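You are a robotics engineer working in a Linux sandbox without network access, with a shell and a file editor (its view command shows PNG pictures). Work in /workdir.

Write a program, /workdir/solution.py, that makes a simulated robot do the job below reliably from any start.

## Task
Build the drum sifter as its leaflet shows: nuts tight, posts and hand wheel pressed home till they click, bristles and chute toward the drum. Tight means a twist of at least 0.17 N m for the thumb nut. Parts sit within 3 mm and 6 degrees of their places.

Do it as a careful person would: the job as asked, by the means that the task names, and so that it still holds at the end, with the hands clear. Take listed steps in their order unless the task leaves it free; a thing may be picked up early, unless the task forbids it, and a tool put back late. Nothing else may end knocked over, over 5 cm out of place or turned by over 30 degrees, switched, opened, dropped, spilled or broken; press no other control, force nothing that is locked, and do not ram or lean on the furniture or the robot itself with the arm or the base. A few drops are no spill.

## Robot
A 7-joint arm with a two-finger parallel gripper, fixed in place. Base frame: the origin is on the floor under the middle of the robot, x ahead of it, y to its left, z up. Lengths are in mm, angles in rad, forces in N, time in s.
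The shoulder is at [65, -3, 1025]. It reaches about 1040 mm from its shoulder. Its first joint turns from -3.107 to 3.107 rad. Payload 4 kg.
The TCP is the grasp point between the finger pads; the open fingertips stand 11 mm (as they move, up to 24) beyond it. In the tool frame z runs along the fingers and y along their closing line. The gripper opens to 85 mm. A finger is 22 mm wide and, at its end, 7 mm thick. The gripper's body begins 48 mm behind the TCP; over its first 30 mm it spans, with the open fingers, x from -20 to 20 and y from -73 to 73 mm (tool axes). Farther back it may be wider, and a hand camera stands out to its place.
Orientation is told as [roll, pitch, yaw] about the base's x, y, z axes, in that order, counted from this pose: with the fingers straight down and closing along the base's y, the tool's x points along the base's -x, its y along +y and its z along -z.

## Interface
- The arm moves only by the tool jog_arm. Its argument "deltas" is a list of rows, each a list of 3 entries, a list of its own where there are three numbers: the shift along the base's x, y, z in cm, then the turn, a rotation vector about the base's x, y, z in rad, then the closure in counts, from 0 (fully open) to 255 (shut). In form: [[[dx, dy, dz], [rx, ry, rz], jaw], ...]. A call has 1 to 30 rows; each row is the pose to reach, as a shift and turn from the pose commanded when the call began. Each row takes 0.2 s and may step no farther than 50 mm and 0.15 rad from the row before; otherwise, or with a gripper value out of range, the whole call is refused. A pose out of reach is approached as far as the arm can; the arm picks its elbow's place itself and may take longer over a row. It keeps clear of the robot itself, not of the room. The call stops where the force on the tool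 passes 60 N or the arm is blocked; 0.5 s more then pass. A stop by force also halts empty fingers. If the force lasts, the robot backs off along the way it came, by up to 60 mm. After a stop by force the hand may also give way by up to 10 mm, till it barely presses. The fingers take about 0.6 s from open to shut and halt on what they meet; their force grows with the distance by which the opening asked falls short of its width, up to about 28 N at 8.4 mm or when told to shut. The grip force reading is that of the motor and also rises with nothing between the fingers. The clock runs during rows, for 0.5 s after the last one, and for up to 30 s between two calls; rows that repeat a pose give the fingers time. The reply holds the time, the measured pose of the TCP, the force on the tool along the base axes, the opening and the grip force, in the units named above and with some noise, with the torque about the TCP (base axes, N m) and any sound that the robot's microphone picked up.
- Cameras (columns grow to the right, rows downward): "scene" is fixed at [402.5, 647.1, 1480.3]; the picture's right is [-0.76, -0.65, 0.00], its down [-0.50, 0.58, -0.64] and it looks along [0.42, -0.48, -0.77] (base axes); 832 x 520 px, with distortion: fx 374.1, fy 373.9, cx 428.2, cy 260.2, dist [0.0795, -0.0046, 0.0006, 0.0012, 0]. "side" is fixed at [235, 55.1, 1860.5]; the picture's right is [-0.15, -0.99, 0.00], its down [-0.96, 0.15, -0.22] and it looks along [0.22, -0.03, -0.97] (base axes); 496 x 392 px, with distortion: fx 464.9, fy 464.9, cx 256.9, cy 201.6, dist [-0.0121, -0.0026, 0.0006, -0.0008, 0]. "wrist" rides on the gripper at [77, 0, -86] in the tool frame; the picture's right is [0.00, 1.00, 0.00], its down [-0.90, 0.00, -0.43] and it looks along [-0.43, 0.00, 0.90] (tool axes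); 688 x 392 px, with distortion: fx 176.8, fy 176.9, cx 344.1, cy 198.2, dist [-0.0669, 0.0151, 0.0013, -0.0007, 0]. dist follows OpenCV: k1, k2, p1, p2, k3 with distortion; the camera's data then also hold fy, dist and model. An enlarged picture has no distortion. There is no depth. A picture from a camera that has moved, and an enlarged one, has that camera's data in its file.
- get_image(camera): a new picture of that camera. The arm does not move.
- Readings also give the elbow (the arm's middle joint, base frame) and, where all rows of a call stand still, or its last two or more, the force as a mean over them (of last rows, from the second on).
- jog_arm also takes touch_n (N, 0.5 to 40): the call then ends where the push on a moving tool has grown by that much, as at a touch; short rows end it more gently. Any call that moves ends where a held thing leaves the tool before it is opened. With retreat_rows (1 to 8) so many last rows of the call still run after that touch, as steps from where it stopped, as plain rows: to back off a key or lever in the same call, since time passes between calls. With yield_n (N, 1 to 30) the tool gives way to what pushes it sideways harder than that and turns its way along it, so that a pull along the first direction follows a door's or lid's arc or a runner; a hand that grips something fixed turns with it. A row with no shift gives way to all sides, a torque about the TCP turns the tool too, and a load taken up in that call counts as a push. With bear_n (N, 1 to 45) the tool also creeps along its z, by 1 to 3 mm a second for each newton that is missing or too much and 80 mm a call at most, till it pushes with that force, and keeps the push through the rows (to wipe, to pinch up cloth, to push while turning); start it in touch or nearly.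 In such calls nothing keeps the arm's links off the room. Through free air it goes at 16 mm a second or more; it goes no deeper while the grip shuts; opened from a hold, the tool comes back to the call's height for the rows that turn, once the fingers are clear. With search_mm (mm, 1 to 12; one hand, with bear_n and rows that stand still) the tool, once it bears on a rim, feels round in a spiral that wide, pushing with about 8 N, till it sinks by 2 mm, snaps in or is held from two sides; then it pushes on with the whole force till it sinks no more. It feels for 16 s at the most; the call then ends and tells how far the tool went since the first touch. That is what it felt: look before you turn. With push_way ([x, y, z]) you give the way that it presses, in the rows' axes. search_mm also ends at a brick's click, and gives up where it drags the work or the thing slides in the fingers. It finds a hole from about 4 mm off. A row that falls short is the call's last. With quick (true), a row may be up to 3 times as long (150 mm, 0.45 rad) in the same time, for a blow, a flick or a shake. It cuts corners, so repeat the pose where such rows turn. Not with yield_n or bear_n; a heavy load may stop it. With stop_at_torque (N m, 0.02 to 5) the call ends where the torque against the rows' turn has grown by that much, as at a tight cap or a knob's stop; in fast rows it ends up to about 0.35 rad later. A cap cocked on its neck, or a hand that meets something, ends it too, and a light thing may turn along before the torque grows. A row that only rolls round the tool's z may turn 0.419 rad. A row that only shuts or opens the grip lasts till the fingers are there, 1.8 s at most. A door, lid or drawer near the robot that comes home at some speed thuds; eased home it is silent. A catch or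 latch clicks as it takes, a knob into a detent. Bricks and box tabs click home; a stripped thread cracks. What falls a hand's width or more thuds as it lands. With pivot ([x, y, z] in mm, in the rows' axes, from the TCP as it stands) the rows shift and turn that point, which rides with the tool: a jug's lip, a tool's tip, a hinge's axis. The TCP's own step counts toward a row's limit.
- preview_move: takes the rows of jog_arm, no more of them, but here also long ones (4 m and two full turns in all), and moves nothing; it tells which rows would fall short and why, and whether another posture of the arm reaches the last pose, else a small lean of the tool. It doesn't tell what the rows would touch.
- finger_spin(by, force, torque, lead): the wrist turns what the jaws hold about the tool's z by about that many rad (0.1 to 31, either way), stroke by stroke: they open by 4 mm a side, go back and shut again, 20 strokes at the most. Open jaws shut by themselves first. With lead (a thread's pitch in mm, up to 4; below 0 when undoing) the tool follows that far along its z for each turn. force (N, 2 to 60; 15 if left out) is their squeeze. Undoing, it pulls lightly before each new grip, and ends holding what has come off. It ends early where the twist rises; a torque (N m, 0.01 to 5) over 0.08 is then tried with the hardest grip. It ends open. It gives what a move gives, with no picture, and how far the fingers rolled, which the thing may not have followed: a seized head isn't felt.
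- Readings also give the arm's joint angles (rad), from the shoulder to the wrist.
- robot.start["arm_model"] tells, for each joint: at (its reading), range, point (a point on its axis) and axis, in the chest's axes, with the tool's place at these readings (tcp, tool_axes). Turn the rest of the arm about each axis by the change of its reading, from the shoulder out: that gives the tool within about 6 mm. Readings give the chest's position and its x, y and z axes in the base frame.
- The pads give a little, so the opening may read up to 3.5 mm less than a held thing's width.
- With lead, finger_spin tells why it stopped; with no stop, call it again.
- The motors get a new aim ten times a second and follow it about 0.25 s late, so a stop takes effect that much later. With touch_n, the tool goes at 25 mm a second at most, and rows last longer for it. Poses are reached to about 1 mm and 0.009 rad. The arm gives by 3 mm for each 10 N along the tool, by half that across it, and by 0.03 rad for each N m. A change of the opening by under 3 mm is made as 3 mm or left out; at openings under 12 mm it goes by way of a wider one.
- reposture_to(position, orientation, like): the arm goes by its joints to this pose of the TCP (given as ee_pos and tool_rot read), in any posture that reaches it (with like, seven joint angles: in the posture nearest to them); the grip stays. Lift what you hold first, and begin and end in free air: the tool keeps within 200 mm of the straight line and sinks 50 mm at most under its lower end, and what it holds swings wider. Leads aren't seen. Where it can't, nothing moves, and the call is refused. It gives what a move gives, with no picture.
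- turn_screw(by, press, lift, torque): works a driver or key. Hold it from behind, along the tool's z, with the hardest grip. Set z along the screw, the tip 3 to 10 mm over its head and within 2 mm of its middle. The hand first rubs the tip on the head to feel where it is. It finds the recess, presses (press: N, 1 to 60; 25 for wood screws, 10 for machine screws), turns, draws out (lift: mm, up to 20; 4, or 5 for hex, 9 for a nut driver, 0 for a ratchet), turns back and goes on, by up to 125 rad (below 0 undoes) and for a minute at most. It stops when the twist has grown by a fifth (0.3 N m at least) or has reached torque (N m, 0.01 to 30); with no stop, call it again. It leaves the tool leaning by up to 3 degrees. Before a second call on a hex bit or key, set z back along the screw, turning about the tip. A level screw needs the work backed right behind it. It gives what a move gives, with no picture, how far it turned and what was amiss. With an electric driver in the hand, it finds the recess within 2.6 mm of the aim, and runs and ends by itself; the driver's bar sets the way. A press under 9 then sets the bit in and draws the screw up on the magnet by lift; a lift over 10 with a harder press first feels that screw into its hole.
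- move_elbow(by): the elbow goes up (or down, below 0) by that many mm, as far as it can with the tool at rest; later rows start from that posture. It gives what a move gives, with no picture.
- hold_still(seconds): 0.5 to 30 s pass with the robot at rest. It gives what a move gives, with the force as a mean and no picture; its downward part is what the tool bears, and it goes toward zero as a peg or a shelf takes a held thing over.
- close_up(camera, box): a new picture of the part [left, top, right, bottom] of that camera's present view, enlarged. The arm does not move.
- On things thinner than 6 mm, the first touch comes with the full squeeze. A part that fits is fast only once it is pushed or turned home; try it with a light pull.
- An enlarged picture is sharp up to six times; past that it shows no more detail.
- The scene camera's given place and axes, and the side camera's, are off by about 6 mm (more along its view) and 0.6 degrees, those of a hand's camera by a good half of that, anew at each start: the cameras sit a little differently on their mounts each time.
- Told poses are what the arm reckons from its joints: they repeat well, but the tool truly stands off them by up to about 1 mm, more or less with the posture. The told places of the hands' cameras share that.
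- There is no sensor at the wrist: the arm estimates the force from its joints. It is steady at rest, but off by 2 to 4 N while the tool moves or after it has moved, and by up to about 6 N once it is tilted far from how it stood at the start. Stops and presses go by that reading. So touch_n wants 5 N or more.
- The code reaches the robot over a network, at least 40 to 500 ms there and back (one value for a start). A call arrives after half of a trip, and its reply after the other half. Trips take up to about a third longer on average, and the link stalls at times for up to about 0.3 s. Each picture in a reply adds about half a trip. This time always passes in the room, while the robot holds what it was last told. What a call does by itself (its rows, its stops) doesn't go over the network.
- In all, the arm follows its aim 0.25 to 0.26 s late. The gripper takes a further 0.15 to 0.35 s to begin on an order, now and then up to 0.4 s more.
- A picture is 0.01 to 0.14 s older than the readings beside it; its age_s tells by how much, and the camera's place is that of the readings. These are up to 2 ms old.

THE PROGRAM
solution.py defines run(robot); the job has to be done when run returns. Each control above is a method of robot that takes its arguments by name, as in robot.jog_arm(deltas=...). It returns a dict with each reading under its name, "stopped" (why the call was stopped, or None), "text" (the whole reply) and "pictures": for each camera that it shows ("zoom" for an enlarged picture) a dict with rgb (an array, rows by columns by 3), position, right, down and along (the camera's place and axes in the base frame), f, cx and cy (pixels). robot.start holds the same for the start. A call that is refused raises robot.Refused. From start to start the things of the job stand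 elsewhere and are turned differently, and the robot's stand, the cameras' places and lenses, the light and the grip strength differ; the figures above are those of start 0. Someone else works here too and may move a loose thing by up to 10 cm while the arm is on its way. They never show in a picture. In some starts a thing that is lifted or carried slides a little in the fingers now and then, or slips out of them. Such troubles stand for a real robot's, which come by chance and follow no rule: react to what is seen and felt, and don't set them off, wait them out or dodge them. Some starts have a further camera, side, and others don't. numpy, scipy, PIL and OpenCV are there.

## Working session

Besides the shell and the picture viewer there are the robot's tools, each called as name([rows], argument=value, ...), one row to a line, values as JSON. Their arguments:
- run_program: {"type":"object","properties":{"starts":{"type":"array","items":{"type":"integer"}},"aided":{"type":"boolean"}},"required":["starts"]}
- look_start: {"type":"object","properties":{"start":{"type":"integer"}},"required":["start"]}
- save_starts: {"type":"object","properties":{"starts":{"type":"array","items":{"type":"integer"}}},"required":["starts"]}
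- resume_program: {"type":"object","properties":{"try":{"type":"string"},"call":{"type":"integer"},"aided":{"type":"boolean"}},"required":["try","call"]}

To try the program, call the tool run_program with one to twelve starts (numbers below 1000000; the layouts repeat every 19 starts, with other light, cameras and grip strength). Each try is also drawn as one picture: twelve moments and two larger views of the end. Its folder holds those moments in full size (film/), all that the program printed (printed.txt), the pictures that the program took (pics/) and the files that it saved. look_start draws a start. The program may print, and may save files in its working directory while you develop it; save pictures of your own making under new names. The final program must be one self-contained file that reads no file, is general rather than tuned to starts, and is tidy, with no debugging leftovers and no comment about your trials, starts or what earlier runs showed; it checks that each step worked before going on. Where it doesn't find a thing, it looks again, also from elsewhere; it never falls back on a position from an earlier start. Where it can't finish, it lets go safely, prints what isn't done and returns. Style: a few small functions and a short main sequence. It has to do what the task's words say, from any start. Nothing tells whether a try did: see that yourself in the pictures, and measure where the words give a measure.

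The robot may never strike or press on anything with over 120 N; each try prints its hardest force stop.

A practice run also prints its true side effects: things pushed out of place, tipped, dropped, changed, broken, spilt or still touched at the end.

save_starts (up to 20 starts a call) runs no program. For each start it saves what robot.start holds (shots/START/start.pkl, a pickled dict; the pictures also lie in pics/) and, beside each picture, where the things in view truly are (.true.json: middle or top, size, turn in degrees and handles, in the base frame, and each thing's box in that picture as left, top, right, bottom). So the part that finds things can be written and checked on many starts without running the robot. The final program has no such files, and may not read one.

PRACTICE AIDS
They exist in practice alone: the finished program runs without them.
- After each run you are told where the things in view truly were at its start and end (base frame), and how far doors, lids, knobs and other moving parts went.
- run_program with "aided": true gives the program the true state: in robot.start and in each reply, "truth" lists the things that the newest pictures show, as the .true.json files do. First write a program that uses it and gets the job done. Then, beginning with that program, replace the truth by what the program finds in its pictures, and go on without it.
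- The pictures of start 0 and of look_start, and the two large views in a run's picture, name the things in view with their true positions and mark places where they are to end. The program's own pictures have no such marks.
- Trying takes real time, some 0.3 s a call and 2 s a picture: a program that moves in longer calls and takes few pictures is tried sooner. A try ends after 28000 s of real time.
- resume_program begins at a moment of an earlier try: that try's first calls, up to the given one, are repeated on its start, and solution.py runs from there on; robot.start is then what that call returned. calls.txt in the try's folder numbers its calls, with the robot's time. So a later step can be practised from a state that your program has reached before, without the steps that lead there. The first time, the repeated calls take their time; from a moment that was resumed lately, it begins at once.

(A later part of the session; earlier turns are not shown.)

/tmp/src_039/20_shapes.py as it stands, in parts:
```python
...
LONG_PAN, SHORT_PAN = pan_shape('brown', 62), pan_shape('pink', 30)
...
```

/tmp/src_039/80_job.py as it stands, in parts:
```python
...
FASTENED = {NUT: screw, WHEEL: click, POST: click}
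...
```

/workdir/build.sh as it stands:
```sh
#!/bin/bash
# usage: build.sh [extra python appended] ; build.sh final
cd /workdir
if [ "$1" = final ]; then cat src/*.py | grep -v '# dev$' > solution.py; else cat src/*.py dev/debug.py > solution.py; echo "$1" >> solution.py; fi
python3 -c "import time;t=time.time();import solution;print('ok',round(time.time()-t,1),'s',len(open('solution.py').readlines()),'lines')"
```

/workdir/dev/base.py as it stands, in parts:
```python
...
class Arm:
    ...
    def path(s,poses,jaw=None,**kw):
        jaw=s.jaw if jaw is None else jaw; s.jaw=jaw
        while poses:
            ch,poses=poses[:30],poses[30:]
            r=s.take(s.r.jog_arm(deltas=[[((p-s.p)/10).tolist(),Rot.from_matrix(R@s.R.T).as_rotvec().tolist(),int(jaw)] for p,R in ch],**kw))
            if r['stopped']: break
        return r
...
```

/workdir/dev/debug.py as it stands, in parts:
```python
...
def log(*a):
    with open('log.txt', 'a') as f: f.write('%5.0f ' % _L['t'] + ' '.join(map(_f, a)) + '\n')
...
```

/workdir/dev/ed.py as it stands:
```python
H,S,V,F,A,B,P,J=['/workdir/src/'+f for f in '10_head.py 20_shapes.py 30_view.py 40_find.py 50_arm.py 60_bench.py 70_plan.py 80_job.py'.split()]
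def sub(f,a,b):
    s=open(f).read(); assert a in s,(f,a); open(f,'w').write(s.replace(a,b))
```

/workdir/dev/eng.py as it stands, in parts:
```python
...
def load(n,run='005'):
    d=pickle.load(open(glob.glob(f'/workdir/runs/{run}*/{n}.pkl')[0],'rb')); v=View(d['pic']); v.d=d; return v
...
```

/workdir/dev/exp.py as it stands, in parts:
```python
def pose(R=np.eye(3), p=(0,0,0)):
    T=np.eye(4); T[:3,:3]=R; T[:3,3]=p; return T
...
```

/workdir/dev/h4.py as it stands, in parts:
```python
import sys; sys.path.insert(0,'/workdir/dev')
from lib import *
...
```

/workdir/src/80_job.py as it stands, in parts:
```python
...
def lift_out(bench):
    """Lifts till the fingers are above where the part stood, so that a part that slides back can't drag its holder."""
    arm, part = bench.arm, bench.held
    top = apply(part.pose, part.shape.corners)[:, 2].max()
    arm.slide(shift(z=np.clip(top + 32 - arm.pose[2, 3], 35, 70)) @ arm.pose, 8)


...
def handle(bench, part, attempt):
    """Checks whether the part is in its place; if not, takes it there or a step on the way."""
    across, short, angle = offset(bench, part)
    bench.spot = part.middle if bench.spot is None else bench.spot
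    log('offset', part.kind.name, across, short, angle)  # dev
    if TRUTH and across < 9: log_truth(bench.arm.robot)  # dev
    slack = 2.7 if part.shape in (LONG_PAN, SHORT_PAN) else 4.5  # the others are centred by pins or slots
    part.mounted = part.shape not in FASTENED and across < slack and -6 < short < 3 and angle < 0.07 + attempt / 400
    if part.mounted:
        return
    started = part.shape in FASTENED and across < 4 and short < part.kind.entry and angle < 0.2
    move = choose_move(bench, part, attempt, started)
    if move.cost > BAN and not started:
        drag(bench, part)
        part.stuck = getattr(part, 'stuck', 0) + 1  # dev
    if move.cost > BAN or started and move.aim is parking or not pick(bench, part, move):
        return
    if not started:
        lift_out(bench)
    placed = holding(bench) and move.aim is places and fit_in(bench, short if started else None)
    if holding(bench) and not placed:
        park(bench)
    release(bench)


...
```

```bash
cd /workdir && cat src/60_bench.py
```

```text
# ---------------------------------------------------------------- what is on the table

class Relief:
    """The heights of things as seen from above, in cells of 1 mm, and the same with ever wider margins."""
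    CORNER, SIZE = np.array([-300, -800]), (1800, 1500)

    def __init__(self, things, floor, clutter):
        quads = np.concatenate([apply(T, shape.quads) for shape, T in things])
        quads = quads[np.argsort(quads[..., 2].max(1))]
        self.heights, self.clutter = np.full(self.SIZE, floor, 'f4'), clutter
        for quad in quads:
            cv2.fillConvexPoly(self.heights, (quad[:, :2] - self.CORNER + 0.5).astype('i4'), max(quad[:, 2].max(), floor))

    @cached_property
    def wide(self):
        """Thin clutter is only shadows, but low wooden holders may stand anywhere unseen."""
        solid = cv2.morphologyEx(self.clutter, cv2.MORPH_OPEN, np.ones((25, 25)))
        return cv2.dilate(np.maximum(self.heights, solid.clip(solid.min() + 22)), np.ones((31, 31)))

    @cached_property
    def margins(self):
        return [cv2.dilate(self.heights, cv2.getStructuringElement(cv2.MORPH_ELLIPSE, (n, n))) for n in (1, 3, 7, 13)]

    def depths(self, poses, points, maps):
        """For each map and pose: how far the deepest of the points lies under the heights."""
        if len(poses) > 500:
            return np.hstack([self.depths(half, points, maps) for half in np.array_split(poses, 2)])
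        points = (poses[:, :3].astype('f4') @ np.c_[points, np.ones(len(points))].T.astype('f4')).transpose(0, 2, 1)
        cells = np.clip(points[..., :2] - self.CORNER + 0.5, 0, np.array(self.SIZE[::-1]) - 1).astype('i4')
        index = cells[..., 1] * self.SIZE[1] + cells[..., 0]
        return np.array([(heights.take(index) - points[..., 2]).max(1) for heights in maps])

    def crowding(self, poses, points):
        """A cost for coming near things, and a ban on running into them."""
        *depths, clutter = self.depths(poses, points, self.margins + [self.clutter])
        nearness = np.clip((np.array(depths) + [[0.5], [1.5], [2.5], [4]]) / 1.5, 0, 1)
        return BAN * (depths[0] > 2) + [40, 15, 6, 2] @ nearness + clutter.clip(0, 120) / 4


def carve(views, table):
    """Heights of unknown things: of places where no view looks through to plain wood."""
    rows, columns = np.mgrid[2:Relief.SIZE[0]:4, 2:Relief.SIZE[1]:4]
    ground = np.dstack([columns + Relief.CORNER[0], rows + Relief.CORNER[1], np.full(rows.shape, table)])
    levels = np.arange(6, 70, 4)
    votes = np.zeros((len(levels), *rows.shape), 'f4')
    for view in views:
        busy = cv2.dilate((~view.mask('wood') | (norm(view.ridges, axis=2) > 0.3)).astype('f4'), np.ones((5, 5)))
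        ballot = np.where(view.hue.any(2), 4 * busy - 3, 0).astype('f4')
        points, up = apply(inv(view.camera), ground).astype('f4'), view.camera[2, :3].astype('f4')
        for vote, level in zip(votes, levels):
            vote += sample(ballot, view.pixels(points + float(level) * up))
    heights = ((votes > 1.5) * levels[:, None, None]).max(0).astype('f4')
    return cv2.resize(heights, Relief.SIZE[::-1], interpolation=cv2.INTER_NEAREST)


class Thing:
    def __init__(self, shape):
        self.shape, self.pose, self.doubts, self.mounted = shape, None, [], False

    @property
    def middle(self):
        return middles(self.shape, self.pose)


def walls_of(things):
    return np.concatenate([np.zeros((0, 4, 3))] + [apply(thing.pose, thing.shape.walls) for thing in things])


WALL = Shape('white', [block(-900, 900, 350, 400, 0, 700)])
GAZES = product(steps_about('z', 16), [turn(x=a) @ turn(y=b) @ DOWN for a in (-0.5, 0, 0.5) for b in np.arange(-2, 3) / 4])


class Bench:
    """Knows where things are, looks for them, and takes the arm between them."""

    def __init__(self, arm):
        self.arm, self.mount, self.table, self.wood = arm, np.eye(4), None, None
        self.base, self.leaflet, self.cradle, self.parts = Thing(BASE), Thing(LEAFLET), Thing(CRADLE), []
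        self.clutter = np.full(Relief.SIZE, 170, 'f4')
        self.spot = None  # a clear place on the table: where the first part lay
        self.held, self.hold, self.move = None, None, None  # the part in the hand, its pose there and how it was taken

    @property
    def span(self):
        return self.move.grip.width if self.move else OPEN

    def things(self, *but):
        things = [self.base, self.leaflet, self.cradle, *self.parts]
        return [thing for thing in things if thing.pose is not None and thing not in but]

    def on_table(self, pose):
        return shift(*place_of(pose)[:2], self.table) @ turn(z=np.arctan2(pose[1, 0], pose[0, 0]))

    def note_cradle(self, part):
        """The drum's wooden cradle is hard to see, so it is taken to stand under the drum."""
        if part.shape is DRUM and part.pose is not None:
            self.cradle.pose = self.on_table(part.pose)

    def relief(self, *but, tray=0):
        things = [(thing.shape, thing.pose) for thing in self.things(*but, self.held)]
        return Relief(things + [(WALL, self.base.pose)], self.table + tray, self.clutter + np.float32(self.table))

    def awkward(self, poses):
        """Strain, and a ban on taking the wrist near the wall and its rail."""
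        return strain(poses) + BAN * (place_of(inv(self.base.pose) @ poses, (0, 0, -WRIST))[:, 1] > 175)

    def bulk(self):
        """Points on the hand and on what it holds, in the tool's axes."""
        load = [apply(self.hold, self.held.shape.cloud[::4])] if self.held else []
        return np.concatenate([hand(round(self.arm.width)).cloud, *load])

    def lift(self, path, relief):
        """The path raised clear of all things; with a load, no higher than that takes."""
        heights, rows, ends = path[:, 2, 3], np.arange(len(path)), [0, -1]
        wide, narrow = relief.depths(path, self.bulk(), [relief.wide, relief.margins[-1]]) + (28 if self.held else 18)
        needed = heights + wide
        needed[ends] = (heights + narrow.clip(0))[ends]
        ramps = needed - 28 * (abs(rows[:, None] - rows) - 1).clip(0)
        path[:, 2, 3] = np.maximum(heights.min() if self.held else heights, ramps.max(1))
        return within_reach(path)

    def risk(self, path):
        """Grows with length and strain, and where a load is high, near the table's edge, or over or behind the base."""
        costs = 40 + 10 * self.awkward(path)
        if self.held:
            shape, poses = self.held.shape, inv(self.base.pose) @ path @ self.hold
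            x, y, _ = middles(shape, poses).T
            costs += lowest(shape, poses) ** 2 / 100 + 3 * (2 * shape.radius - 240 - y).clip(0) + 5 * (y - 120).clip(0)
            costs += 10 * np.minimum(210 - abs(x), 120 + y).clip(0, 50)
        return costs.sum()

    def best_path(self, target):
        """The path of the least risk among ever closer tries."""
        relief, bows = self.relief(), np.zeros((3, 2))

        def bowed(bows):
            return self.lift(route(self.arm.pose, target, self.arm.joints[6], bows), relief)
        for size in np.geomspace(150, 25, 12) if self.held or self.risk(bowed(bows)) > 10 * BAN else []:
            bows = min([bows, *RANDOM.normal(bows, size, (24, 3, 2))], key=lambda bows: self.risk(bowed(bows)))
        return bowed(bows)

    def travel(self, target):
        """Goes over or round everything to the target, coming down on it from above; false where the arm was held up."""
        arm = self.arm
        arm.straighten()
        path = self.best_path(target)
        log_path(self, path)  # dev
        stops = [arm.pose, path[0], *path, path[-1], *within_reach([target, target])]
        return arm.follow(np.concatenate([line(a, b, 48) for a, b in zip(stops, stops[1:])]))

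    def lookalikes(self, subject):
        return [other for other in self.things(subject)
                if other is self.leaflet or other.shape.colour == subject.shape.colour]

    def view(self, picture, subject, *fingers):
        """A view in which all known things but the subject hide what is behind them."""
        view = View(picture, self.mount, self.wood, *fingers)
        for thing in self.things(subject):
            if not (thing.mounted and subject.doubts and subject is self.base):
                view.screen(thing.shape, thing.pose)
        for thing in self.lookalikes(subject):
            view.erase(thing.shape, thing.pose)
        return view

    def glance(self, subject, point, radius):
        if self.held:
            self.held.pose = self.arm.pose @ self.hold
        return self.view(self.arm.picture(point, radius), subject, apply(self.arm.pose, hand(round(self.arm.width)).walls))

    def spoilt(self, subject, eyes):
        """From which of the places the subject is hidden, or its top stands before a lookalike."""
        hiders, backdrop = walls_of(self.things(subject, self.held)), walls_of(self.lookalikes(subject))
        middle, top = subject.middle, max(apply(subject.pose, subject.shape.paint), key=lambda point: point[2])
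        return np.array([hidden(middle - eye[None], hiders - eye)[0] or hidden(9 * (top - eye[None]), backdrop - eye)[0]
                         for eye in eyes])

    def circle(self, subject, count, distance, radius):
        """Views of a thing from several sides."""
        point, eye, relief = subject.middle, place_of(self.arm.camera), self.relief()
        rays = np.array([[-np.sin(a), 0, np.cos(a)] for a in (-0.1, 0.3)])
        poses = shift(*point) @ product(GAZES, [shift(*-eye - distance * k * ray) for ray in rays for k in (1, 1.3, 1.7)])
        poses = poses[self.awkward(poses) < BAN]
        sights = place_of(poses, eye) - point
        cramped = relief.depths(poses, self.bulk(), [relief.wide])[0] > -20
        costs = (strain(poses) + 5 * norm(sights, axis=1) / distance + 12 * self.spoilt(subject, point + sights)
                 + 2 * poses[:, 2, 2] + 30 * (0.75 - unit(sights)[:, 2]).clip(0) + 100 * cramped)
        views = []
        for _ in range(count):
            best = np.argmin(costs + 0.5 * abs(posture(poses) - posture(self.arm.pose[None])).sum(1))
            self.travel(poses[best])
            views.append(self.glance(subject, point, radius))
            costs += 10 * np.exp((unit(sights) @ unit(sights[best]) - 1) / 0.12)
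        return views

    def sweep(self):
        """Pictures from two arcs high over the table."""
        arcs = [(a, 340, -0.3, pi / 2) for a in range(99, -56, -22)] + [(a, 560, 0, -pi / 2) for a in range(-55, 111, 11)]
        self.arm.slide(shift(z=1065 - self.arm.pose[2, 3]) @ self.arm.pose, 45)
        pictures = []
        for heading, reach, lean, side in arcs:
            pose = shift(*SHOULDER) @ turn(z=np.radians(heading)) @ shift(reach, 0, 40) @ turn(y=lean) @ turn(z=side) @ DOWN
            self.arm.straighten()
            self.arm.follow(route(self.arm.pose, pose, self.arm.joints[6])[1:])
            pictures.append(self.arm.robot.close_up(camera='wrist', box=[172, 14, 516, 210])['pictures']['zoom'])
        return pictures

    def find_base(self, pictures):
        """Finds the base and the leaflet behind it, and learns from the base how the camera sits."""
        self.wood = wood_of(pictures)
        views = [View(picture, np.eye(4), self.wood) for picture in pictures]
        base, score = find(BASE, views, np.arange(690, 800, 10), lambda poses: poses[:, 2, 2] > 0)
        if score < 0.2:
            return False
        views = [view for view in views if view.bares(BASE, base[None])[0]]
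        self.mount, self.base.pose = calibrate(base, views, [])
        self.table, views = self.base.pose[2, 3], views[::3]
        self.leaflet.pose = find(LEAFLET, [self.view(picture, self.leaflet) for picture in pictures], [self.table + 3],
                                 lambda poses: (norm(place_of(poses) - place_of(base), axis=1) < 400)
                                 & (poses[:, :3, 1] @ base[:3, 1] > 0.95))[0]
        log('coarse', self.mount, self.base.pose)  # dev
        close = self.circle(self.base, 6, 230, 150)
        pads = View(self.arm.picture(place_of(self.arm.pose), 60), self.mount, self.wood)
        self.mount, self.base.pose = calibrate(self.base.pose, close + views, [(PADS, pads, self.arm.pose)] * 3)
        self.table = self.base.pose[2, 3]
        log('fine', self.mount, self.base.pose); keep('calib', close + views + [pads])  # dev
        for view in close:
            view.camera = view.told @ self.mount
        log('support', support(BASE, self.base.pose, close)); pads.camera = pads.told @ self.mount; log_found(Thing(PADS), [(self.arm.pose, support(PADS, self.arm.pose, [pads]))], [pads], 'pads')  # dev
        return support(BASE, self.base.pose, close) > 0.3

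    def odds(self, thing, reach):
        """A function that tells how likely poses of the thing are: resting, not within others, not taken for one."""
        shape, rests = thing.shape, self.table + np.array([0, TRAY, PLATE])
        others = [other.middle for other in self.things(thing) if other.shape is shape] + thing.doubts * (not reach)
        alike = KDTree(np.concatenate([[-UP]] + [apply(other.pose, other.shape.cloud) for other in self.things(thing)
                                                 if other.shape.colour == shape.colour]))
        built = self.relief(thing, *[part for part in self.parts if thing is self.base or not part.mounted])

        def odds(poses):
            points, low = middles(shape, poses), lowest(shape, poses)
            near = norm(points - thing.middle, axis=1) < reach if reach else (
                abs(apply(inv(self.base.pose), points)[:, :2]) < [620, 340]).all(1)
            free = (alike.query(points)[0] > 7) & (built.depths(poses, shape.centre[None], [built.heights])[0] < 12)
            hover = abs(low[:, None] - rests).min(1).clip(0, 6) * (low < rests[-1] + 6)
            apart = np.all([near, free] + [norm(points - other, axis=1) > 16 for other in others], 0)
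            return apart / (1 + hover ** 2 / shape.radius / 3)
        return odds

    def seek(self, thing, views, reach=None):
        """Looks for a thing within reach of where it was, or all over the table."""
        shape, odds = thing.shape, self.odds(thing, reach)
        levels, likelies = self.table + np.array([0, TRAY] if shape.tips else [0]), [thing.pose] if reach else []
        if reach and shape.tips:
            likelies.append(self.base.pose @ thing.place)
            levels = [*levels, self.table + PLATE, *lowest(shape, np.array(likelies))]
        found = [find(shape, views, levels, odds)]
        for likely in likelies:
            pose, score = settle(shape, likely, views)
            found.append((pose, 1.07 * score * odds(pose[None])[0]))
        log_found(thing, found, views, reach)  # dev
        pose, score = max(found, key=lambda f: f[1])
        if reach and score and lowest(shape, pose) < self.table - 1:
            pose = refine(shape, shift(z=self.table - lowest(shape, pose)) @ pose, views, [2, 2, 0, 0, 0, 1 / shape.radius])
        return pose, score

    def find_parts(self, pictures, parts):
        """Finds the parts one after the other; what is left in the pictures is clutter."""
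        views = [View(picture, self.mount, self.wood) for picture in pictures]
        views = [view for view in views if view.mask('wood').mean() > 0.15]
        for thing in self.things(*parts) + parts:
            if thing in parts:
                thing.pose = self.seek(thing, views)[0]
            for view in views if thing.pose is not None else []:
                view.screen(thing.shape, thing.pose)
                view.erase(thing.shape, thing.pose)
        self.clutter = carve(views, self.table)

    def confirm(self, thing):
        """Measures a thing from close by; true once it is seen where it was expected."""
        radius = thing.shape.radius
        for _ in range(3):
            pose, score = self.seek(thing, self.circle(thing, 2, max(190, 1.6 * radius), radius + 35), radius + 40)
            if score < 0.33:
                break
            moved, thing.pose = norm(middles(thing.shape, pose) - thing.middle), pose
            if moved < 25:
                thing.doubts = []
                return True
        return False

    def locate(self, thing):
        """Measures a thing; where it isn't there, looks round from higher up, then all over the table."""
        for scope in ('close', 'wide') + ('elsewhere', 'elsewhere', 'anywhere') * (thing is not self.base):
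            if scope in ('elsewhere', 'anywhere'):
                thing.doubts = [*thing.doubts, thing.middle] if scope == 'elsewhere' and thing.pose is not None else []
                self.find_parts(self.sweep(), [thing])
            elif scope == 'wide' and thing.pose is not None:
                pose, score = self.seek(thing, self.circle(thing, 3, 330, 220), 260)
                thing.pose = pose if score > 0.25 else thing.pose
            if thing.pose is not None and self.confirm(thing):
                return True
        return False

    def track_base(self, point):
        """Follows the base, and all that is on it; returns its pose as it looks from here, or None if it has left."""
        base, view = self.base, self.glance(self.base, point, 200)
        seen = refine(BASE, base.pose, [view], [2, 2, 0.8, 0.002, 0.002, 0.008], base.pose, (10, 6, 3, 2))
        log_found(base, [(seen, support(BASE, seen, [view], 1))], [view], 'track')  # dev
        if support(BASE, seen, [view], 1) > 0.3:
            self.move_base(seen)
            return seen
        mostly_hidden = len(outline(BASE, view, inv(view.camera) @ seen)[0]) < 180
        return base.pose if mostly_hidden else None

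    def move_base(self, pose):
        self.base.pose = self.on_table(pose)
        for part in self.parts:
            part.pose = self.base.pose @ part.place if part.mounted else part.pose

    def locate_base(self):
        self.base.doubts = [-UP]
        self.locate(self.base)
        self.base.doubts = []
        self.move_base(self.base.pose)
```

```bash
cd /workdir && cat src/70_plan.py; grep -n "STAND" src/20_shapes.py
```

```text
# ---------------------------------------------------------------- the kit, and ways to take its parts

Grip = namedtuple('Grip', 'tool width cost')
Plan = namedtuple('Plan', 'cost pose grip skew aim')
SKEWS = about(shift(z=18), nudge(np.outer([0, -0.25, 0.25], np.eye(6)[3])))  # of the hand at a part; closing rights the part


def grips(centre, yaw, width, depths, cost=0, lean=np.eye(4)):
    """Tool poses at a part: pads on both sides of centre, the tips so deep past it, at all angles about the pads' axis."""
    frames = product(shift(*centre) @ turn(z=yaw) @ lean @ steps_about('y', 24) @ DOWN, steps_about('z', 2))
    return [Grip(frame @ shift(z=depth - fingertip(width)), width, cost + 2 * k)
            for frame in frames for k, depth in enumerate(depths)]


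def wall_grips(half_length):
    return [grip for centre, yaw in [((0, 47.7, 22), 0), ((half_length - 2.3, 0, 22), -pi / 2)]
            for grip in grips(centre, yaw, 3, (10,), lean=turn(x=-0.133))]


def fits_hand(shape, grip):
    """Whether only the pads touch the part, and with more than their rims."""
    points, boxes = apply(inv(grip.tool), shape.cloud), hand_boxes(grip.width + 2)
    bite = fingertip(grip.width) - points[abs(points[:, 0]) < 11, 2].min()
    return bite > 4.3 and not ((points[:, None] > boxes[:, ::2]) & (points[:, None] < boxes[:, 1::2])).all(2).any()


class Kind:
    """A kind of part: its places on the base, the turns that leave it alike, its grips and its way in.

    The last nudge, in the axes of the place, takes a keeper off the axle's collar, centres the axle by its wheel,
    or sets the holes of an overhanging part against its pins so that it can't sag.
    """

    def __init__(self, name, shape, places, twins, grips, entry, way=(0, 0, -1), last_nudge=None):
        self.name, self.shape, self.places, self.twins = name, shape, places, twins
        self.entry, self.way, self.last_nudge = entry, np.array(way), last_nudge
        self.grips = [grip for grip in grips if fits_hand(shape, grip)]


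class Part(Thing):
    def __init__(self, kind, place):
        super().__init__(kind.shape)
        self.kind, self.place, self.misses = kind, place, []


HALVES, ROUND = steps_about('z', 2), steps_about('z', 24)
KIT = [
    Kind('long pan', LONG_PAN, [shift(-36, 0, PLATE)], HALVES, wall_grips(62), 20),
    Kind('short pan', SHORT_PAN, [shift(70, 0, PLATE)], HALVES, wall_grips(30), 20),
    Kind('stand', STAND, [shift(x, 0, PLATE) for x in (120, -120)], HALVES, grips((0, 0, 80), pi / 2, 18, (12, 6))
         + [grip for z in (70, 45, 20) for grip in grips((0, 0, z), 0, 80, (6, 0, -3), 10)], 136),
    Kind('drum', DRUM, [shift(z=112)], steps_about('x', 48), grips((89.6, 0, 0), 0, 8, (13, 9), lean=turn(y=0.1))
         + grips((-90.5, 0, 0), 0, 8, (13, 9), 3, turn(y=-0.1)), 22),
    Kind('keeper', KEEPER, HALVES @ shift(120, 0, 118), about(shift(z=6), product(HALVES, RESTS[:2])),
         [grip for y in (0, -24, 24) for grip in grips((0, y, 6), pi / 2, 18, (2.5, 0, -2), abs(y))]
         + grips((0, 0, 6), 0, 80, (2.5, 0, -2), 10)
         + [grip for y in (0, -24, 24) for grip in grips((0, y, 6), pi / 2, 12, (4, 0), 20 + abs(y), turn(x=pi / 2))],
         35, last_nudge=(1.5, 0, -1.5)),
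    Kind('nut', NUT, [shift(x, y, 130) for x, y in RODS], ROUND, grips((0, 0, 10), 0, 23, (5, 2.5, 0.5)), 23),
    Kind('wheel', WHEEL, [shift(141, 0, 112) @ turn(y=pi / 2)], ROUND, grips((0, 0, 16), 0, 48, (8, 5, 2)), 31,
         way=(-1, 0, 0), last_nudge=(0, 0, 1.5)),
    Kind('post', POST, [shift(x, y, PLATE) for x, y in SOCKETS], ROUND,
         grips((0, 0, 110), 0, 14, (20, 12, 4)) + grips((0, 0, 80), 0, 14, (0, -2.5), 10)
         + [grip for z in (15, 40, 60, 125) for grip in grips((0, 0, z), 0, 14, (4, 1), abs(z - 72))], 28),
    Kind('brush', BRUSH, [shift(0, 68, 156)], about(shift(z=9), steps_about('y', 2)),
         [grip for x in (0, -24, 24) for grip in grips((x, 0, 9), 0, 18, (-2.8,), abs(x) / 6)]
         + [grip for x in (-67.5, 67.5) for grip in grips((x, 0, 9), 0, 18, (5, 2), 12)], 22, last_nudge=(0, -2.5, -1.5)),
    Kind('hopper', HOPPER, [shift(-108, 0, 166)], np.eye(4)[None],
         grips((0, 0, 26), pi / 2, 56, (12, 6)) + grips((0, 0, 26), 0, 58, (12, 6), 12), 22, last_nudge=(2.5, 0, -1.5))]


def reach_costs(bench, relief, poses, grips, gap, rise):
    """The cost of each grip at each of the part's poses."""
    tools = product(poses, [grip.tool for grip in grips])
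    widths = np.tile([grip.width for grip in grips], len(poses))
    lean = np.arccos(-tools[:, 2, 2].clip(-1, 1))
    costs = 8 * lean ** 2 + BAN * (lean > 1.07)
    costs += np.maximum(bench.awkward(tools), bench.awkward(within_reach(shift(z=rise) @ tools)))
    for width in set(widths[costs < BAN]):
        chosen = (widths == width) & (costs < BAN)
        cloud = hand(min(width + 2 * gap, OPEN)).cloud
        body = cloud[cloud[:, 2] < -45]
        costs[chosen] += relief.crowding(tools[chosen], np.r_[cloud, hand(width).cloud[:400]])
        costs[chosen] += 25 * relief.depths(tools[chosen], np.r_[body, body - 28 * UP], relief.margins[-1:])[0].clip(0)
    return costs.reshape(len(poses), -1)


def places(bench, part):
    """The poses in which the part is in its place, and no cost for any of them."""
    return bench.base.pose @ part.place @ part.kind.twins, 0


def parking(bench, part):
    """Poses on the clear spot, at rest or about to tip upright, and costs that favour the upright and the uncrowded."""
    size = np.ptp(part.shape.corners, axis=0)
    x, y = (size[1::-1] / size[2] / 2).clip(0, 0.26)
    poses = product(ROUND, [*RESTS, turn(x), turn(-x), turn(0, y), turn(0, -y)])
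    poses[:, :3, 3] = np.c_[bench.spot[:2] - middles(part.shape, poses)[:, :2], bench.table - lowest(part.shape, poses)]
    upright = (poses[:, 2, :3] @ part.kind.twins[:, :3, 2].T).max(1)
    crowding = bench.relief(part).crowding(shift(z=5) @ poses, part.shape.cloud[::4])
    return poses, ((1 - upright) * RANDOM.uniform(240, 300, len(poses)) + crowding)[:, None]


def plan(bench, part, aim, grips, whim):
    """The best grip to take the part from where it is to one of the aim's poses; a whim varies the choice."""
    poses, (goals, extra), own = part.pose @ part.kind.twins, aim(bench, part), np.array([grip.cost for grip in grips])
    relief = bench.relief(part, tray=np.clip(lowest(part.shape, part.pose) - bench.table, 0, TRAY))
    taking = np.concatenate([
        reach_costs(bench, relief, poses, [grip._replace(tool=grip.tool @ skew) for grip in grips], 6, 80)
        + (200 + 40 * own) * norm(rotvec(skew)) for skew in SKEWS])
    taking += whim * RANDOM.random(taking.shape)
    leaving = reach_costs(bench, bench.relief(part), goals, grips, 3.5, part.kind.entry) + extra
    misses = sum(norm([place_of(grip.tool) - miss for grip in grips], axis=1) < 35 for miss in part.misses)
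    costs = taking.min(0) + leaving.min(0) + own + 15 * misses
    best = costs.argmin()
    skew, twin = divmod(taking[:, best].argmin(), len(poses))
    log_plan(part, costs[best], grips[best], poses[twin], goals[leaving[:, best].argmin()], skew)  # dev
    return Plan(costs[best], poses[twin], grips[best], SKEWS[skew], aim)


def best_goal(bench, aim):
    """Of the aim's poses, the best one for the part as it is held; None if there is no room for the hand."""
    part, grip = bench.held, Grip(inv(bench.hold), bench.span, 0)
    goals, extra = aim(bench, part)
    costs = reach_costs(bench, bench.relief(part), goals, [grip], 3.5, part.kind.entry) + extra
    costs = costs[:, 0] + norm(rotvec(goals @ inv(bench.arm.pose @ bench.hold)), axis=1)
    log('goal', costs.min())  # dev
    return goals[costs.argmin()] if costs.min() < BAN else None


def fitting_grips(part):
    """Nuts are turned about the tool's axis, and the wide grip would catch a keeper's stand."""
    suits = {NUT: lambda grip: grip.tool[2, 2] < -0.99, KEEPER: lambda grip: grip.width < 40}.get(part.shape, bool)
    return list(filter(suits, part.kind.grips))
141:STAND, DRUM, HOPPER = stand_shape(), drum_shape(), hopper_shape()
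```

```bash
cd /workdir && sed -n 1,150p src/20_shapes.py | grep -n -A14 "def stand_shape"; grep -n "TRAY" src/10_head.py src/20_shapes.py; python3 - <<'E'
import json,glob
f=sorted(glob.glob('shots/510/pics/*.true.json'))
seen=set()
for g in f:
    d=json.load(open(g))
    d=d if isinstance(d,list) else d.get('things',d)
    for t in d:
        n=t.get('name')
        if n in seen: continue
        seen.add(n); print(n, t.get('middle'), t.get('top'), t.get('size'))
E
grep -n "" runs/043_start111/calls.txt | awk -F'[ :]+' '{print}' | sed -n 1,3p; awk '$0 ~ / 3[2-4][0-9]\./' runs/043_start111/calls.txt | cut -c1-150 | head -20
```

```text
106:def stand_shape():
107-    outline = [(-40, 0), (40, 0), (40, 100), (7.5, 100), (4.5, 97), (4.5, 90),
108-               (-4.5, 90), (-4.5, 97), (-7.5, 100), (-40, 100)]
109-    slab = np.array([[(x, k * y, 50 + k * (z - 50)) for y, z in outline]
110-                     for x, k in [(-9, 0), (-9, 1), (9, 1), (9, 0)]])
111-    return Shape('blue', [slab], bore(0, -27, 4, 0, 100) + bore(0, 27, 4, 0, 100), telltale=(-10, 10, -8, 8, -1, 101))
112-
113-
114-def drum_shape():
115-    """The axle lies along x, with its long end ahead."""
116-    def along_x(profile, sides=24):
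117-        return apply(turn(y=pi / 2), lathe(profile, sides=sides))
118-    rings = [along_x([(47, a + 1), (47, a), (52, a), (52, a + 12), (47, a + 12), (47, a + 11)], 48) for a in (-75, 63)]
119-    axle = [along_x([(0, -136), (4, -136), (4, -78)]), along_x([(4, 78), (4, 158), (2.5, 160), (0, 160)])]
120-    collars = [along_x([(4, a - 3), (8, a - 3), (8, a + 3), (4, a + 3)]) for a in (-106, 106, 138)]
src/20_shapes.py:131:TRAY, PLATE, ROD_TIP = 9, 18, 142.5
long catch pan None None [124.0, 100.0, 30.0]
short catch pan None None [60.0, 100.0, 30.0]
drum stand None None [18.0, 80.0, 100.0]
axle keeper None None [18.0, 80.0, 12.0]
mesh drum None None [104.0, 104.0, 296.0]
drum brush None None [148.0, 44.0, 18.0]
feed hopper None None [56.0, 144.0, 78.0]
thumb nut None None [23.0, 23.0, 15.0]
hand wheel None None [48.0, 48.0, 25.0]
metal post None None [14.0, 14.0, 150.0]
1:1 1.0 s jog_arm
2:2 7.0 s jog_arm
3:3 7.1 s close_up
140 321.3 s jog_arm
141 321.5 s close_up
142 324.6 s jog_arm
143 326.3 s jog_arm
144 327.5 s jog_arm
145 329.1 s jog_arm
146 336.8 s jog_arm
147 336.9 s close_up
148 337.2 s close_up
149 343.4 s jog_arm
150 343.5 s close_up
151 345.5 s jog_arm
```

```bash
cd /workdir && cat > solution.py <<'E'
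def run(robot):
    robot.close_up(camera='scene', box=[200, 120, 620, 420])
    robot.get_image(camera='wrist')
E
grep -n "tray\|holder" runs/043_start111/printed.txt | head -3; ls runs/043_start111 | head -20
```

```text
calib.pkl
calls.txt
d000.jpg
d001.jpg
d002.jpg
d003.jpg
d004.jpg
d005.jpg
d006.jpg
d007.jpg
d008.jpg
d009.jpg
d010.jpg
d011.jpg
d012.jpg
d013.jpg
d014.jpg
d015.jpg
d016.jpg
d017.jpg
```

resume_program(try="043_start111", call=146)

```text
start 111: the program ran to its end; ended at 337 s after 2 calls; force stops 0; side effects: dr nut2 on the floor; dr stand1 is still touched; picture: runs/044_start111/film.png
truly, at the start (base frame, mm): long catch pan middle [266.0, 362.0, 755.0], turned -111.0 degrees; short catch pan middle [344.0, 270.0, 755.0], turned -47.0 degrees; drum stand middle [218.0, 716.0, 799.0], turned -43.0 degrees; axle keeper middle [306.0, 620.0, 755.0], turned -135.0 degrees; drum stand middle [254.0, 681.0, 799.0], turned -43.0 degrees; axle keeper middle [215.0, 808.0, 746.0], turned 153.0 degrees; mesh drum middle [486.0, 124.0, 802.0], turned -142.0 degrees; drum brush middle [603.0, 221.0, 758.0], turned 145.0 degrees; feed hopper middle [110.0, 526.0, 787.0], turned 45.0 degrees; thumb nut middle [179.0, 575.0, 756.0], turned -109.0 degrees; thumb nut middle [39.0, 690.0, 747.0], turned -119.0 degrees; thumb nut middle [27.0, 512.0, 747.0], turned -84.0 degrees; thumb nut middle [233.0, 597.0, 756.0], turned 139.0 degrees; hand wheel middle [707.0, 129.0, 752.0], turned 94.0 degrees; metal post middle [646.0, 356.0, 824.0], turned -45.0 degrees; metal post middle [681.0, 320.0, 824.0], turned -45.0 degrees
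truly, at the end (base frame, mm): long catch pan middle [421.0, 466.0, 776.0], turned -44.0 degrees; short catch pan middle [493.0, 389.0, 773.0], turned 135.0 degrees; drum stand middle [167.0, 619.0, 799.0], turned -44.0 degrees; axle keeper middle [254.0, 522.0, 755.0], turned -136.0 degrees; drum stand middle [526.0, 366.0, 932.0], turned -44.0 degrees; axle keeper middle [215.0, 808.0, 746.0], turned 153.0 degrees; mesh drum middle [486.0, 124.0, 802.0], turned -142.0 degrees; drum brush middle [603.0, 221.0, 758.0], turned 145.0 degrees; feed hopper middle [64.0, 473.0, 787.0], turned 46.0 degrees; thumb nut middle [125.0, 480.0, 756.0], turned -110.0 degrees; thumb nut middle [39.0, 690.0, 747.0], turned -119.0 degrees; thumb nut middle [-321.0, 200.0, 10.0], turned -14.0 degrees; thumb nut middle [181.0, 500.0, 756.0], turned 139.0 degrees; hand wheel middle [707.0, 129.0, 752.0], turned 94.0 degrees; metal post middle [646.0, 356.0, 824.0], turned -45.0 degrees; metal post middle [681.0, 320.0, 824.0], turned -45.0 degrees
```

```bash
cd /workdir && ls runs/044_start111/pics; grep -n "found stand" runs/043_start111/log.txt | cut -c1-150; grep -n "found stand" runs/043_start102/log.txt | cut -c1-150; cat dev/sh.py
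```

```text
175_zoom.json
175_zoom.png
176_wrist.json
176_wrist.png
48:  114 found stand None [0.69] <255.0 680.6 749.1 | 0.000 -0.000 2.384> moved  pics []
49:  114 found stand None [0.69] <218.8 715.0 748.9 | 0.000 0.000 -0.757> moved  pics []
154:  314 found stand 105 [0.69, 0.68, 0.0] <254.6 680.8 748.6 | 0.000 0.000 -0.759> moved [-0.4, 0.2, -0.5] pics [22, 23]
159:  321 found stand hover [0.7] <254.6 680.0 748.2 | 0.000 -0.000 2.384> moved [0.0, -0.8, -0.4] pics [24]
192:  381 found stand 105 [0.39, 0.54, 0.12] <505.1 381.6 764.0 | 0.316 -0.133 2.341> moved [-7.8, 9.3, 2.3] pics [30, 31]
197:  388 found stand hover [0.64] <505.4 381.1 764.0 | 0.107 0.255 -0.778> moved [0.3, -0.5, -0.1] pics [32]
221:  431 found stand 105 [0.66, 0.71, 0.71] <531.3 353.8 758.0 | 0.000 0.000 -0.789> moved [0.5, 0.4, -0.1] pics [37, 38]
228:  444 found stand 105 [0.29, 0.0, 0.0] <176.8 627.5 745.7 | -0.064 -0.155 2.325> moved [-46.6, -92.1, -3.6] pics [39, 40]
232:  458 found stand 260 [0.61, 0.01, 0.05] <167.9 617.8 749.2 | 0.000 -0.000 2.368> moved [-50.8, -97.1, 0.3] pics [41, 42, 43]
235:  468 found stand 105 [0.65, 0.71, 0.0] <168.3 618.1 749.2 | 0.000 -0.000 2.367> moved [0.4, 0.3, 0.0] pics [44, 45]
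240:  474 found stand hover [0.66] <167.8 617.9 748.5 | 0.000 -0.000 2.369> moved [-0.5, -0.2, -0.7] pics [46]
264:  517 found stand 105 [0.69, 0.8, 0.74] <361.8 522.8 757.9 | -0.000 0.000 2.360> moved [0.4, 0.6, -0.3] pics [51, 52]
49:  113 found stand None [0.62] <554.3 406.1 748.2 | 0.000 0.000 -1.573> moved  pics []
50:  113 found stand None [0.65] <554.1 455.8 748.4 | 0.000 0.000 -1.567> moved  pics []
143:  262 found stand 105 [0.59, 0.64, 0.0] <554.9 406.6 747.6 | -0.000 0.000 -1.575> moved [0.6, 0.5, -0.5] pics [21, 22]
148:  271 found stand hover [0.63] <554.1 405.3 747.0 | 0.000 0.000 1.573> moved [-0.7, -1.2, -0.6] pics [23]
175:  334 found stand 105 [0.68, 0.74, 0.73] <523.9 -25.0 756.7 | 0.000 0.000 1.552> moved [-0.1, 0.3, 0.2] pics [28, 29]
181:  344 found stand 105 [0.71, 0.76, 0.0] <555.0 455.4 747.8 | 0.000 0.000 -1.575> moved [0.9, -0.4, -0.6] pics [30, 31]
186:  350 found stand hover [0.65] <554.3 455.4 747.0 | 0.000 -0.000 1.570> moved [-0.7, -0.0, -0.8] pics [32]
210:  392 found stand 105 [0.67, 0.72, 0.72] <524.8 215.8 757.2 | 0.000 -0.000 1.575> moved [0.4, 0.1, 0.6] pics [37, 38]
import sys,cv2,numpy as np
cols=int(sys.argv[1]); ims=[]
for k in sys.argv[2:]:
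    if ':' in k: r,k=k.split(':')
    ims.append(cv2.imread(f'/workdir/runs/{r}/d{int(k):03d}.jpg'))
w=min(688,1500//cols); ims=[cv2.resize(i,(w,w*392//688),interpolation=cv2.INTER_AREA) for i in ims]
while len(ims)%cols: ims.append(ims[0]*0)
cv2.imwrite('/workdir/pics/a.png',np.vstack([np.hstack(ims[i:i+cols]) for i in range(0,len(ims),cols)]))
```

```bash
cd /workdir && python3 dev/sh.py 2 043_start102:30 31 21 22
```

```text
(no output)
```

View /workdir/pics/a.png

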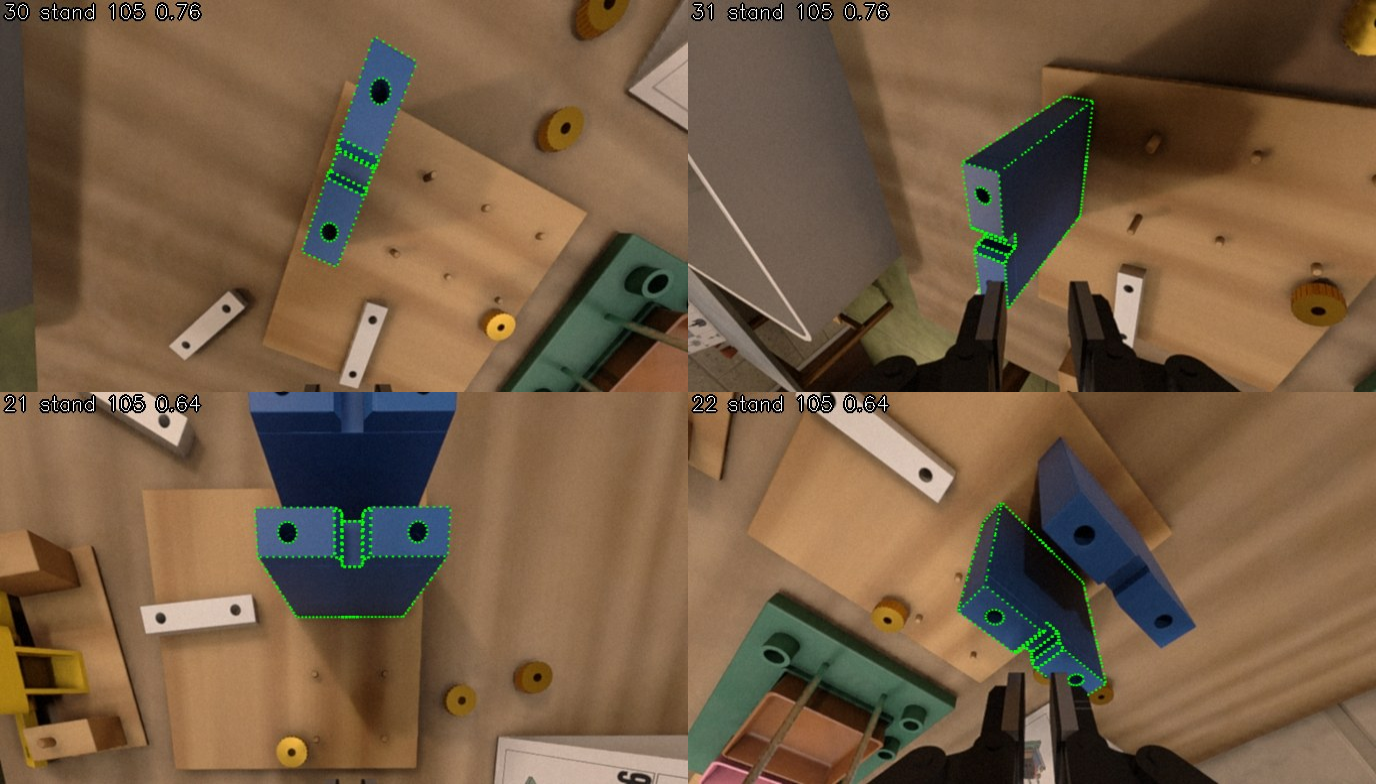

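```bash
cd /workdir && python3 - <<'E'
import glob,re,numpy as np,collections
acc=collections.defaultdict(list)
for f in sorted(glob.glob('runs/0[2-4]*/log.txt')):
    L=open(f).read().split('\n'); last=None
    for l in L:
        m=re.search(r'offset (.+?) ([-\d.e]+) ([-\d.e]+) ([-\d.e]+)$',l)
        if m:
            a,s,g=map(float,m.groups()[1:])
            if a<4.5 and -6<s<3 and g<0.1: acc[m.group(1)].append((a,s,g,f.split('/')[1]))
for k,v in acc.items():
    A=np.array([x[:3] for x in v]); print(k,len(v))
    for i,n in enumerate(['across','short','angle']): print('   ',n,np.round(np.percentile(A[:,i],[0,5,50,90,97,100]),3))
    print('   worst',[(round(a,1),round(s,1),round(g,3),r) for a,s,g,r in sorted(v,key=lambda x:-x[2])[:5]])
    print('   short',[(round(a,1),round(s,1),round(g,3),r) for a,s,g,r in sorted(v,key=lambda x:-x[1])[:4]])
E
```

```text
long pan 85
    across [0.077 0.317 1.07  1.89  3.158 4.39 ]
    short [-3.85  -1.052 -0.182  0.808  1.898  2.89 ]
    angle [0.    0.001 0.003 0.02  0.042 0.076]
   worst [(3.2, 2.9, 0.076, '028_start108'), (2.2, 2.5, 0.068, '043_start111'), (4.4, 2.9, 0.05, '030_start58'), (1.1, 0.8, 0.035, '036_start314'), (1.0, -0.5, 0.032, '032_start121')]
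   short [(4.4, 2.9, 0.05, '030_start58'), (3.2, 2.9, 0.076, '028_start108'), (2.2, 2.5, 0.068, '043_start111'), (2.4, 1.4, 0.003, '022_start27')]
short pan 82
    across [0.026 0.249 0.784 1.469 1.847 3.   ]
    short [-1.31  -0.951 -0.234  0.522  0.95   1.23 ]
    angle [0.    0.    0.004 0.01  0.032 0.039]
   worst [(1.7, 0.7, 0.039, '025_start110'), (0.2, 0.9, 0.034, '022_start23'), (0.3, 0.8, 0.034, '022_start21'), (0.9, 1.0, 0.03, '029_start62'), (1.0, 0.6, 0.029, '025_start39')]
   short [(1.0, 1.2, 0.004, '030_start68'), (1.4, 1.1, 0.011, '030_start61'), (0.9, 1.0, 0.03, '029_start62'), (0.2, 0.9, 0.034, '022_start23')]
stand 152
    across [0.108 0.205 0.817 1.527 2.229 3.44 ]
    short [-2.19  -0.858 -0.098  0.424  0.73   1.12 ]
    angle [0.    0.    0.002 0.008 0.012 0.026]
   worst [(1.1, -0.4, 0.025, '036_start316'), (3.4, -0.6, 0.024, '023_start52'), (1.3, -0.2, 0.016, '043_start102'), (0.6, 0.1, 0.013, '036_start316'), (1.1, 0.1, 0.012, '023_start49')]
   short [(1.2, 1.1, 0.002, '034_start119'), (1.3, 0.9, 0.011, '029_start66'), (0.8, 0.8, 0.002, '031_start132'), (0.7, 0.8, 0.0, '027_start103')]
drum 70
    across [0.301 0.668 1.77  2.902 3.107 3.7  ]
    short [-0.47  -0.135  0.584  1.063  1.277  1.37 ]
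    angle [0.    0.    0.005 0.012 0.015 0.022]
   worst [(2.7, 0.5, 0.022, '033_start194'), (0.7, 0.5, 0.021, '036_start301'), (0.9, 0.4, 0.015, '043_start514'), (2.9, 0.7, 0.015, '031_start130'), (3.1, 0.4, 0.014, '043_start305')]
   short [(1.4, 1.4, 0.005, '030_start58'), (1.8, 1.3, 0.001, '031_start125'), (1.0, 1.3, 0.009, '029_start71'), (2.2, 1.2, 0.003, '030_start64')]
keeper 134
    across [0.172 0.306 0.866 1.594 1.962 2.26 ]
    short [-1.49  -0.477  0.208  0.695  0.99   1.56 ]
    angle [0.    0.    0.003 0.008 0.014 0.02 ]
   worst [(1.8, 0.1, 0.02, '030_start63'), (0.9, 0.1, 0.017, '034_start122'), (1.1, 0.5, 0.014, '031_start132'), (0.5, -0.2, 0.014, '033_start196'), (0.9, 0.4, 0.014, '034_start117')]
   short [(1.4, 1.6, 0.006, '034_start119'), (1.4, 1.3, 0.0, '029_start62'), (1.5, 1.3, 0.0, '033_start205'), (0.2, 1.1, 0.007, '034_start119')]
post 3
    across [0.391 0.4   0.481 1.28  1.42  1.48 ]
    short [1.16  1.208 1.64  2.168 2.26  2.3  ]
    angle [0. 0. 0. 0. 0. 0.]
   worst [(1.5, 2.3, 0.0, '030_start64'), (0.4, 1.2, 0.0, '022_start21'), (0.5, 1.6, 0.0, '027_start107')]
   short [(1.5, 2.3, 0.0, '030_start64'), (0.5, 1.6, 0.0, '027_start107'), (0.4, 1.2, 0.0, '022_start21')]
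brush 52
    across [0.194 0.238 0.828 1.798 2.08  2.86 ]
    short [-4.52  -0.626  0.188  1.02   1.666  2.05 ]
    angle [0.    0.    0.002 0.008 0.079 0.095]
   worst [(2.2, 0.2, 0.095, '032_start127'), (0.3, -0.3, 0.081, '034_start122'), (0.4, -0.9, 0.078, '028_start112'), (0.9, -0.7, 0.07, '028_start112'), (1.8, 0.4, 0.046, '036_start300')]
   short [(1.7, 2.0, 0.0, '022_start27'), (1.5, 1.9, 0.001, '031_start122'), (2.9, 1.4, 0.002, '032_start127'), (1.1, 1.2, 0.001, '029_start66')]
hopper 55
    across [0.089 0.286 0.886 1.504 1.655 1.87 ]
    short [-0.355  0.177  0.806  1.172  1.464  1.49 ]
    angle [0.    0.    0.017 0.038 0.066 0.092]
   worst [(1.6, -0.4, 0.092, '023_start52'), (0.8, 0.7, 0.078, '034_start122'), (1.6, 0.8, 0.059, '031_start122'), (0.6, 0.6, 0.046, '033_start197'), (1.2, 1.0, 0.045, '034_start119')]
   short [(1.2, 1.5, 0.016, '033_start203'), (1.0, 1.5, 0.0, '025_start43'), (0.7, 1.5, 0.02, '036_start301'), (1.9, 1.3, 0.001, '029_start66')]
```

```bash
cd /workdir && python3 - <<'E'
import sys; sys.path.insert(0,'/workdir/dev')
from ed import *
sub(J,'''    """Lifts till the fingers are above where the part stood, so that a part that slides back can't drag its holder."""''','''    """Lifts till the fingers are well above where the part stood, so that it is off its pins even if it slides."""''')
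sub(J,"np.clip(top + 32 - arm.pose[2, 3], 35, 70)","np.clip(top + 55 - arm.pose[2, 3], 35, 70)")
sub(J,'''    slack = 2.7 if part.shape in (LONG_PAN, SHORT_PAN) else 4.5  # the others are centred by pins or slots
    part.mounted = part.shape not in FASTENED and across < slack and -6 < short < 3 and angle < 0.07 + attempt / 400''','''    slack, gap = (2.7, 1.9) if part.shape in (LONG_PAN, SHORT_PAN) else (4.5, 3)  # the others are centred by pins or slots
    part.mounted = part.shape not in FASTENED and across < slack and -6 < short < gap and angle < 0.07 + attempt / 400''')
E
rm -rf /tmp/src_045; cp -r src /tmp/src_045; ./build.sh final; awk 'length>125' solution.py; wc -l solution.py; grep -n "dev\b\|log(\|TRUTH\|open(" solution.py; python3 -c "import ast;ast.parse(open('solution.py').read())"; python3 -m pyflakes solution.py 2>&1 | head
```

```text
ok 2.5 s 1489 lines
1489 solution.py
242:    return np.log(rgb.astype('f4') + 8) @ np.array([[1, -1, 0], [0, 1, -1], [1 / 3] * 3], 'f4').T
276:        self.log = blurred(np.log(self.rgb + 20.0), 0.6)
python3.13: No module named pyflakes
```

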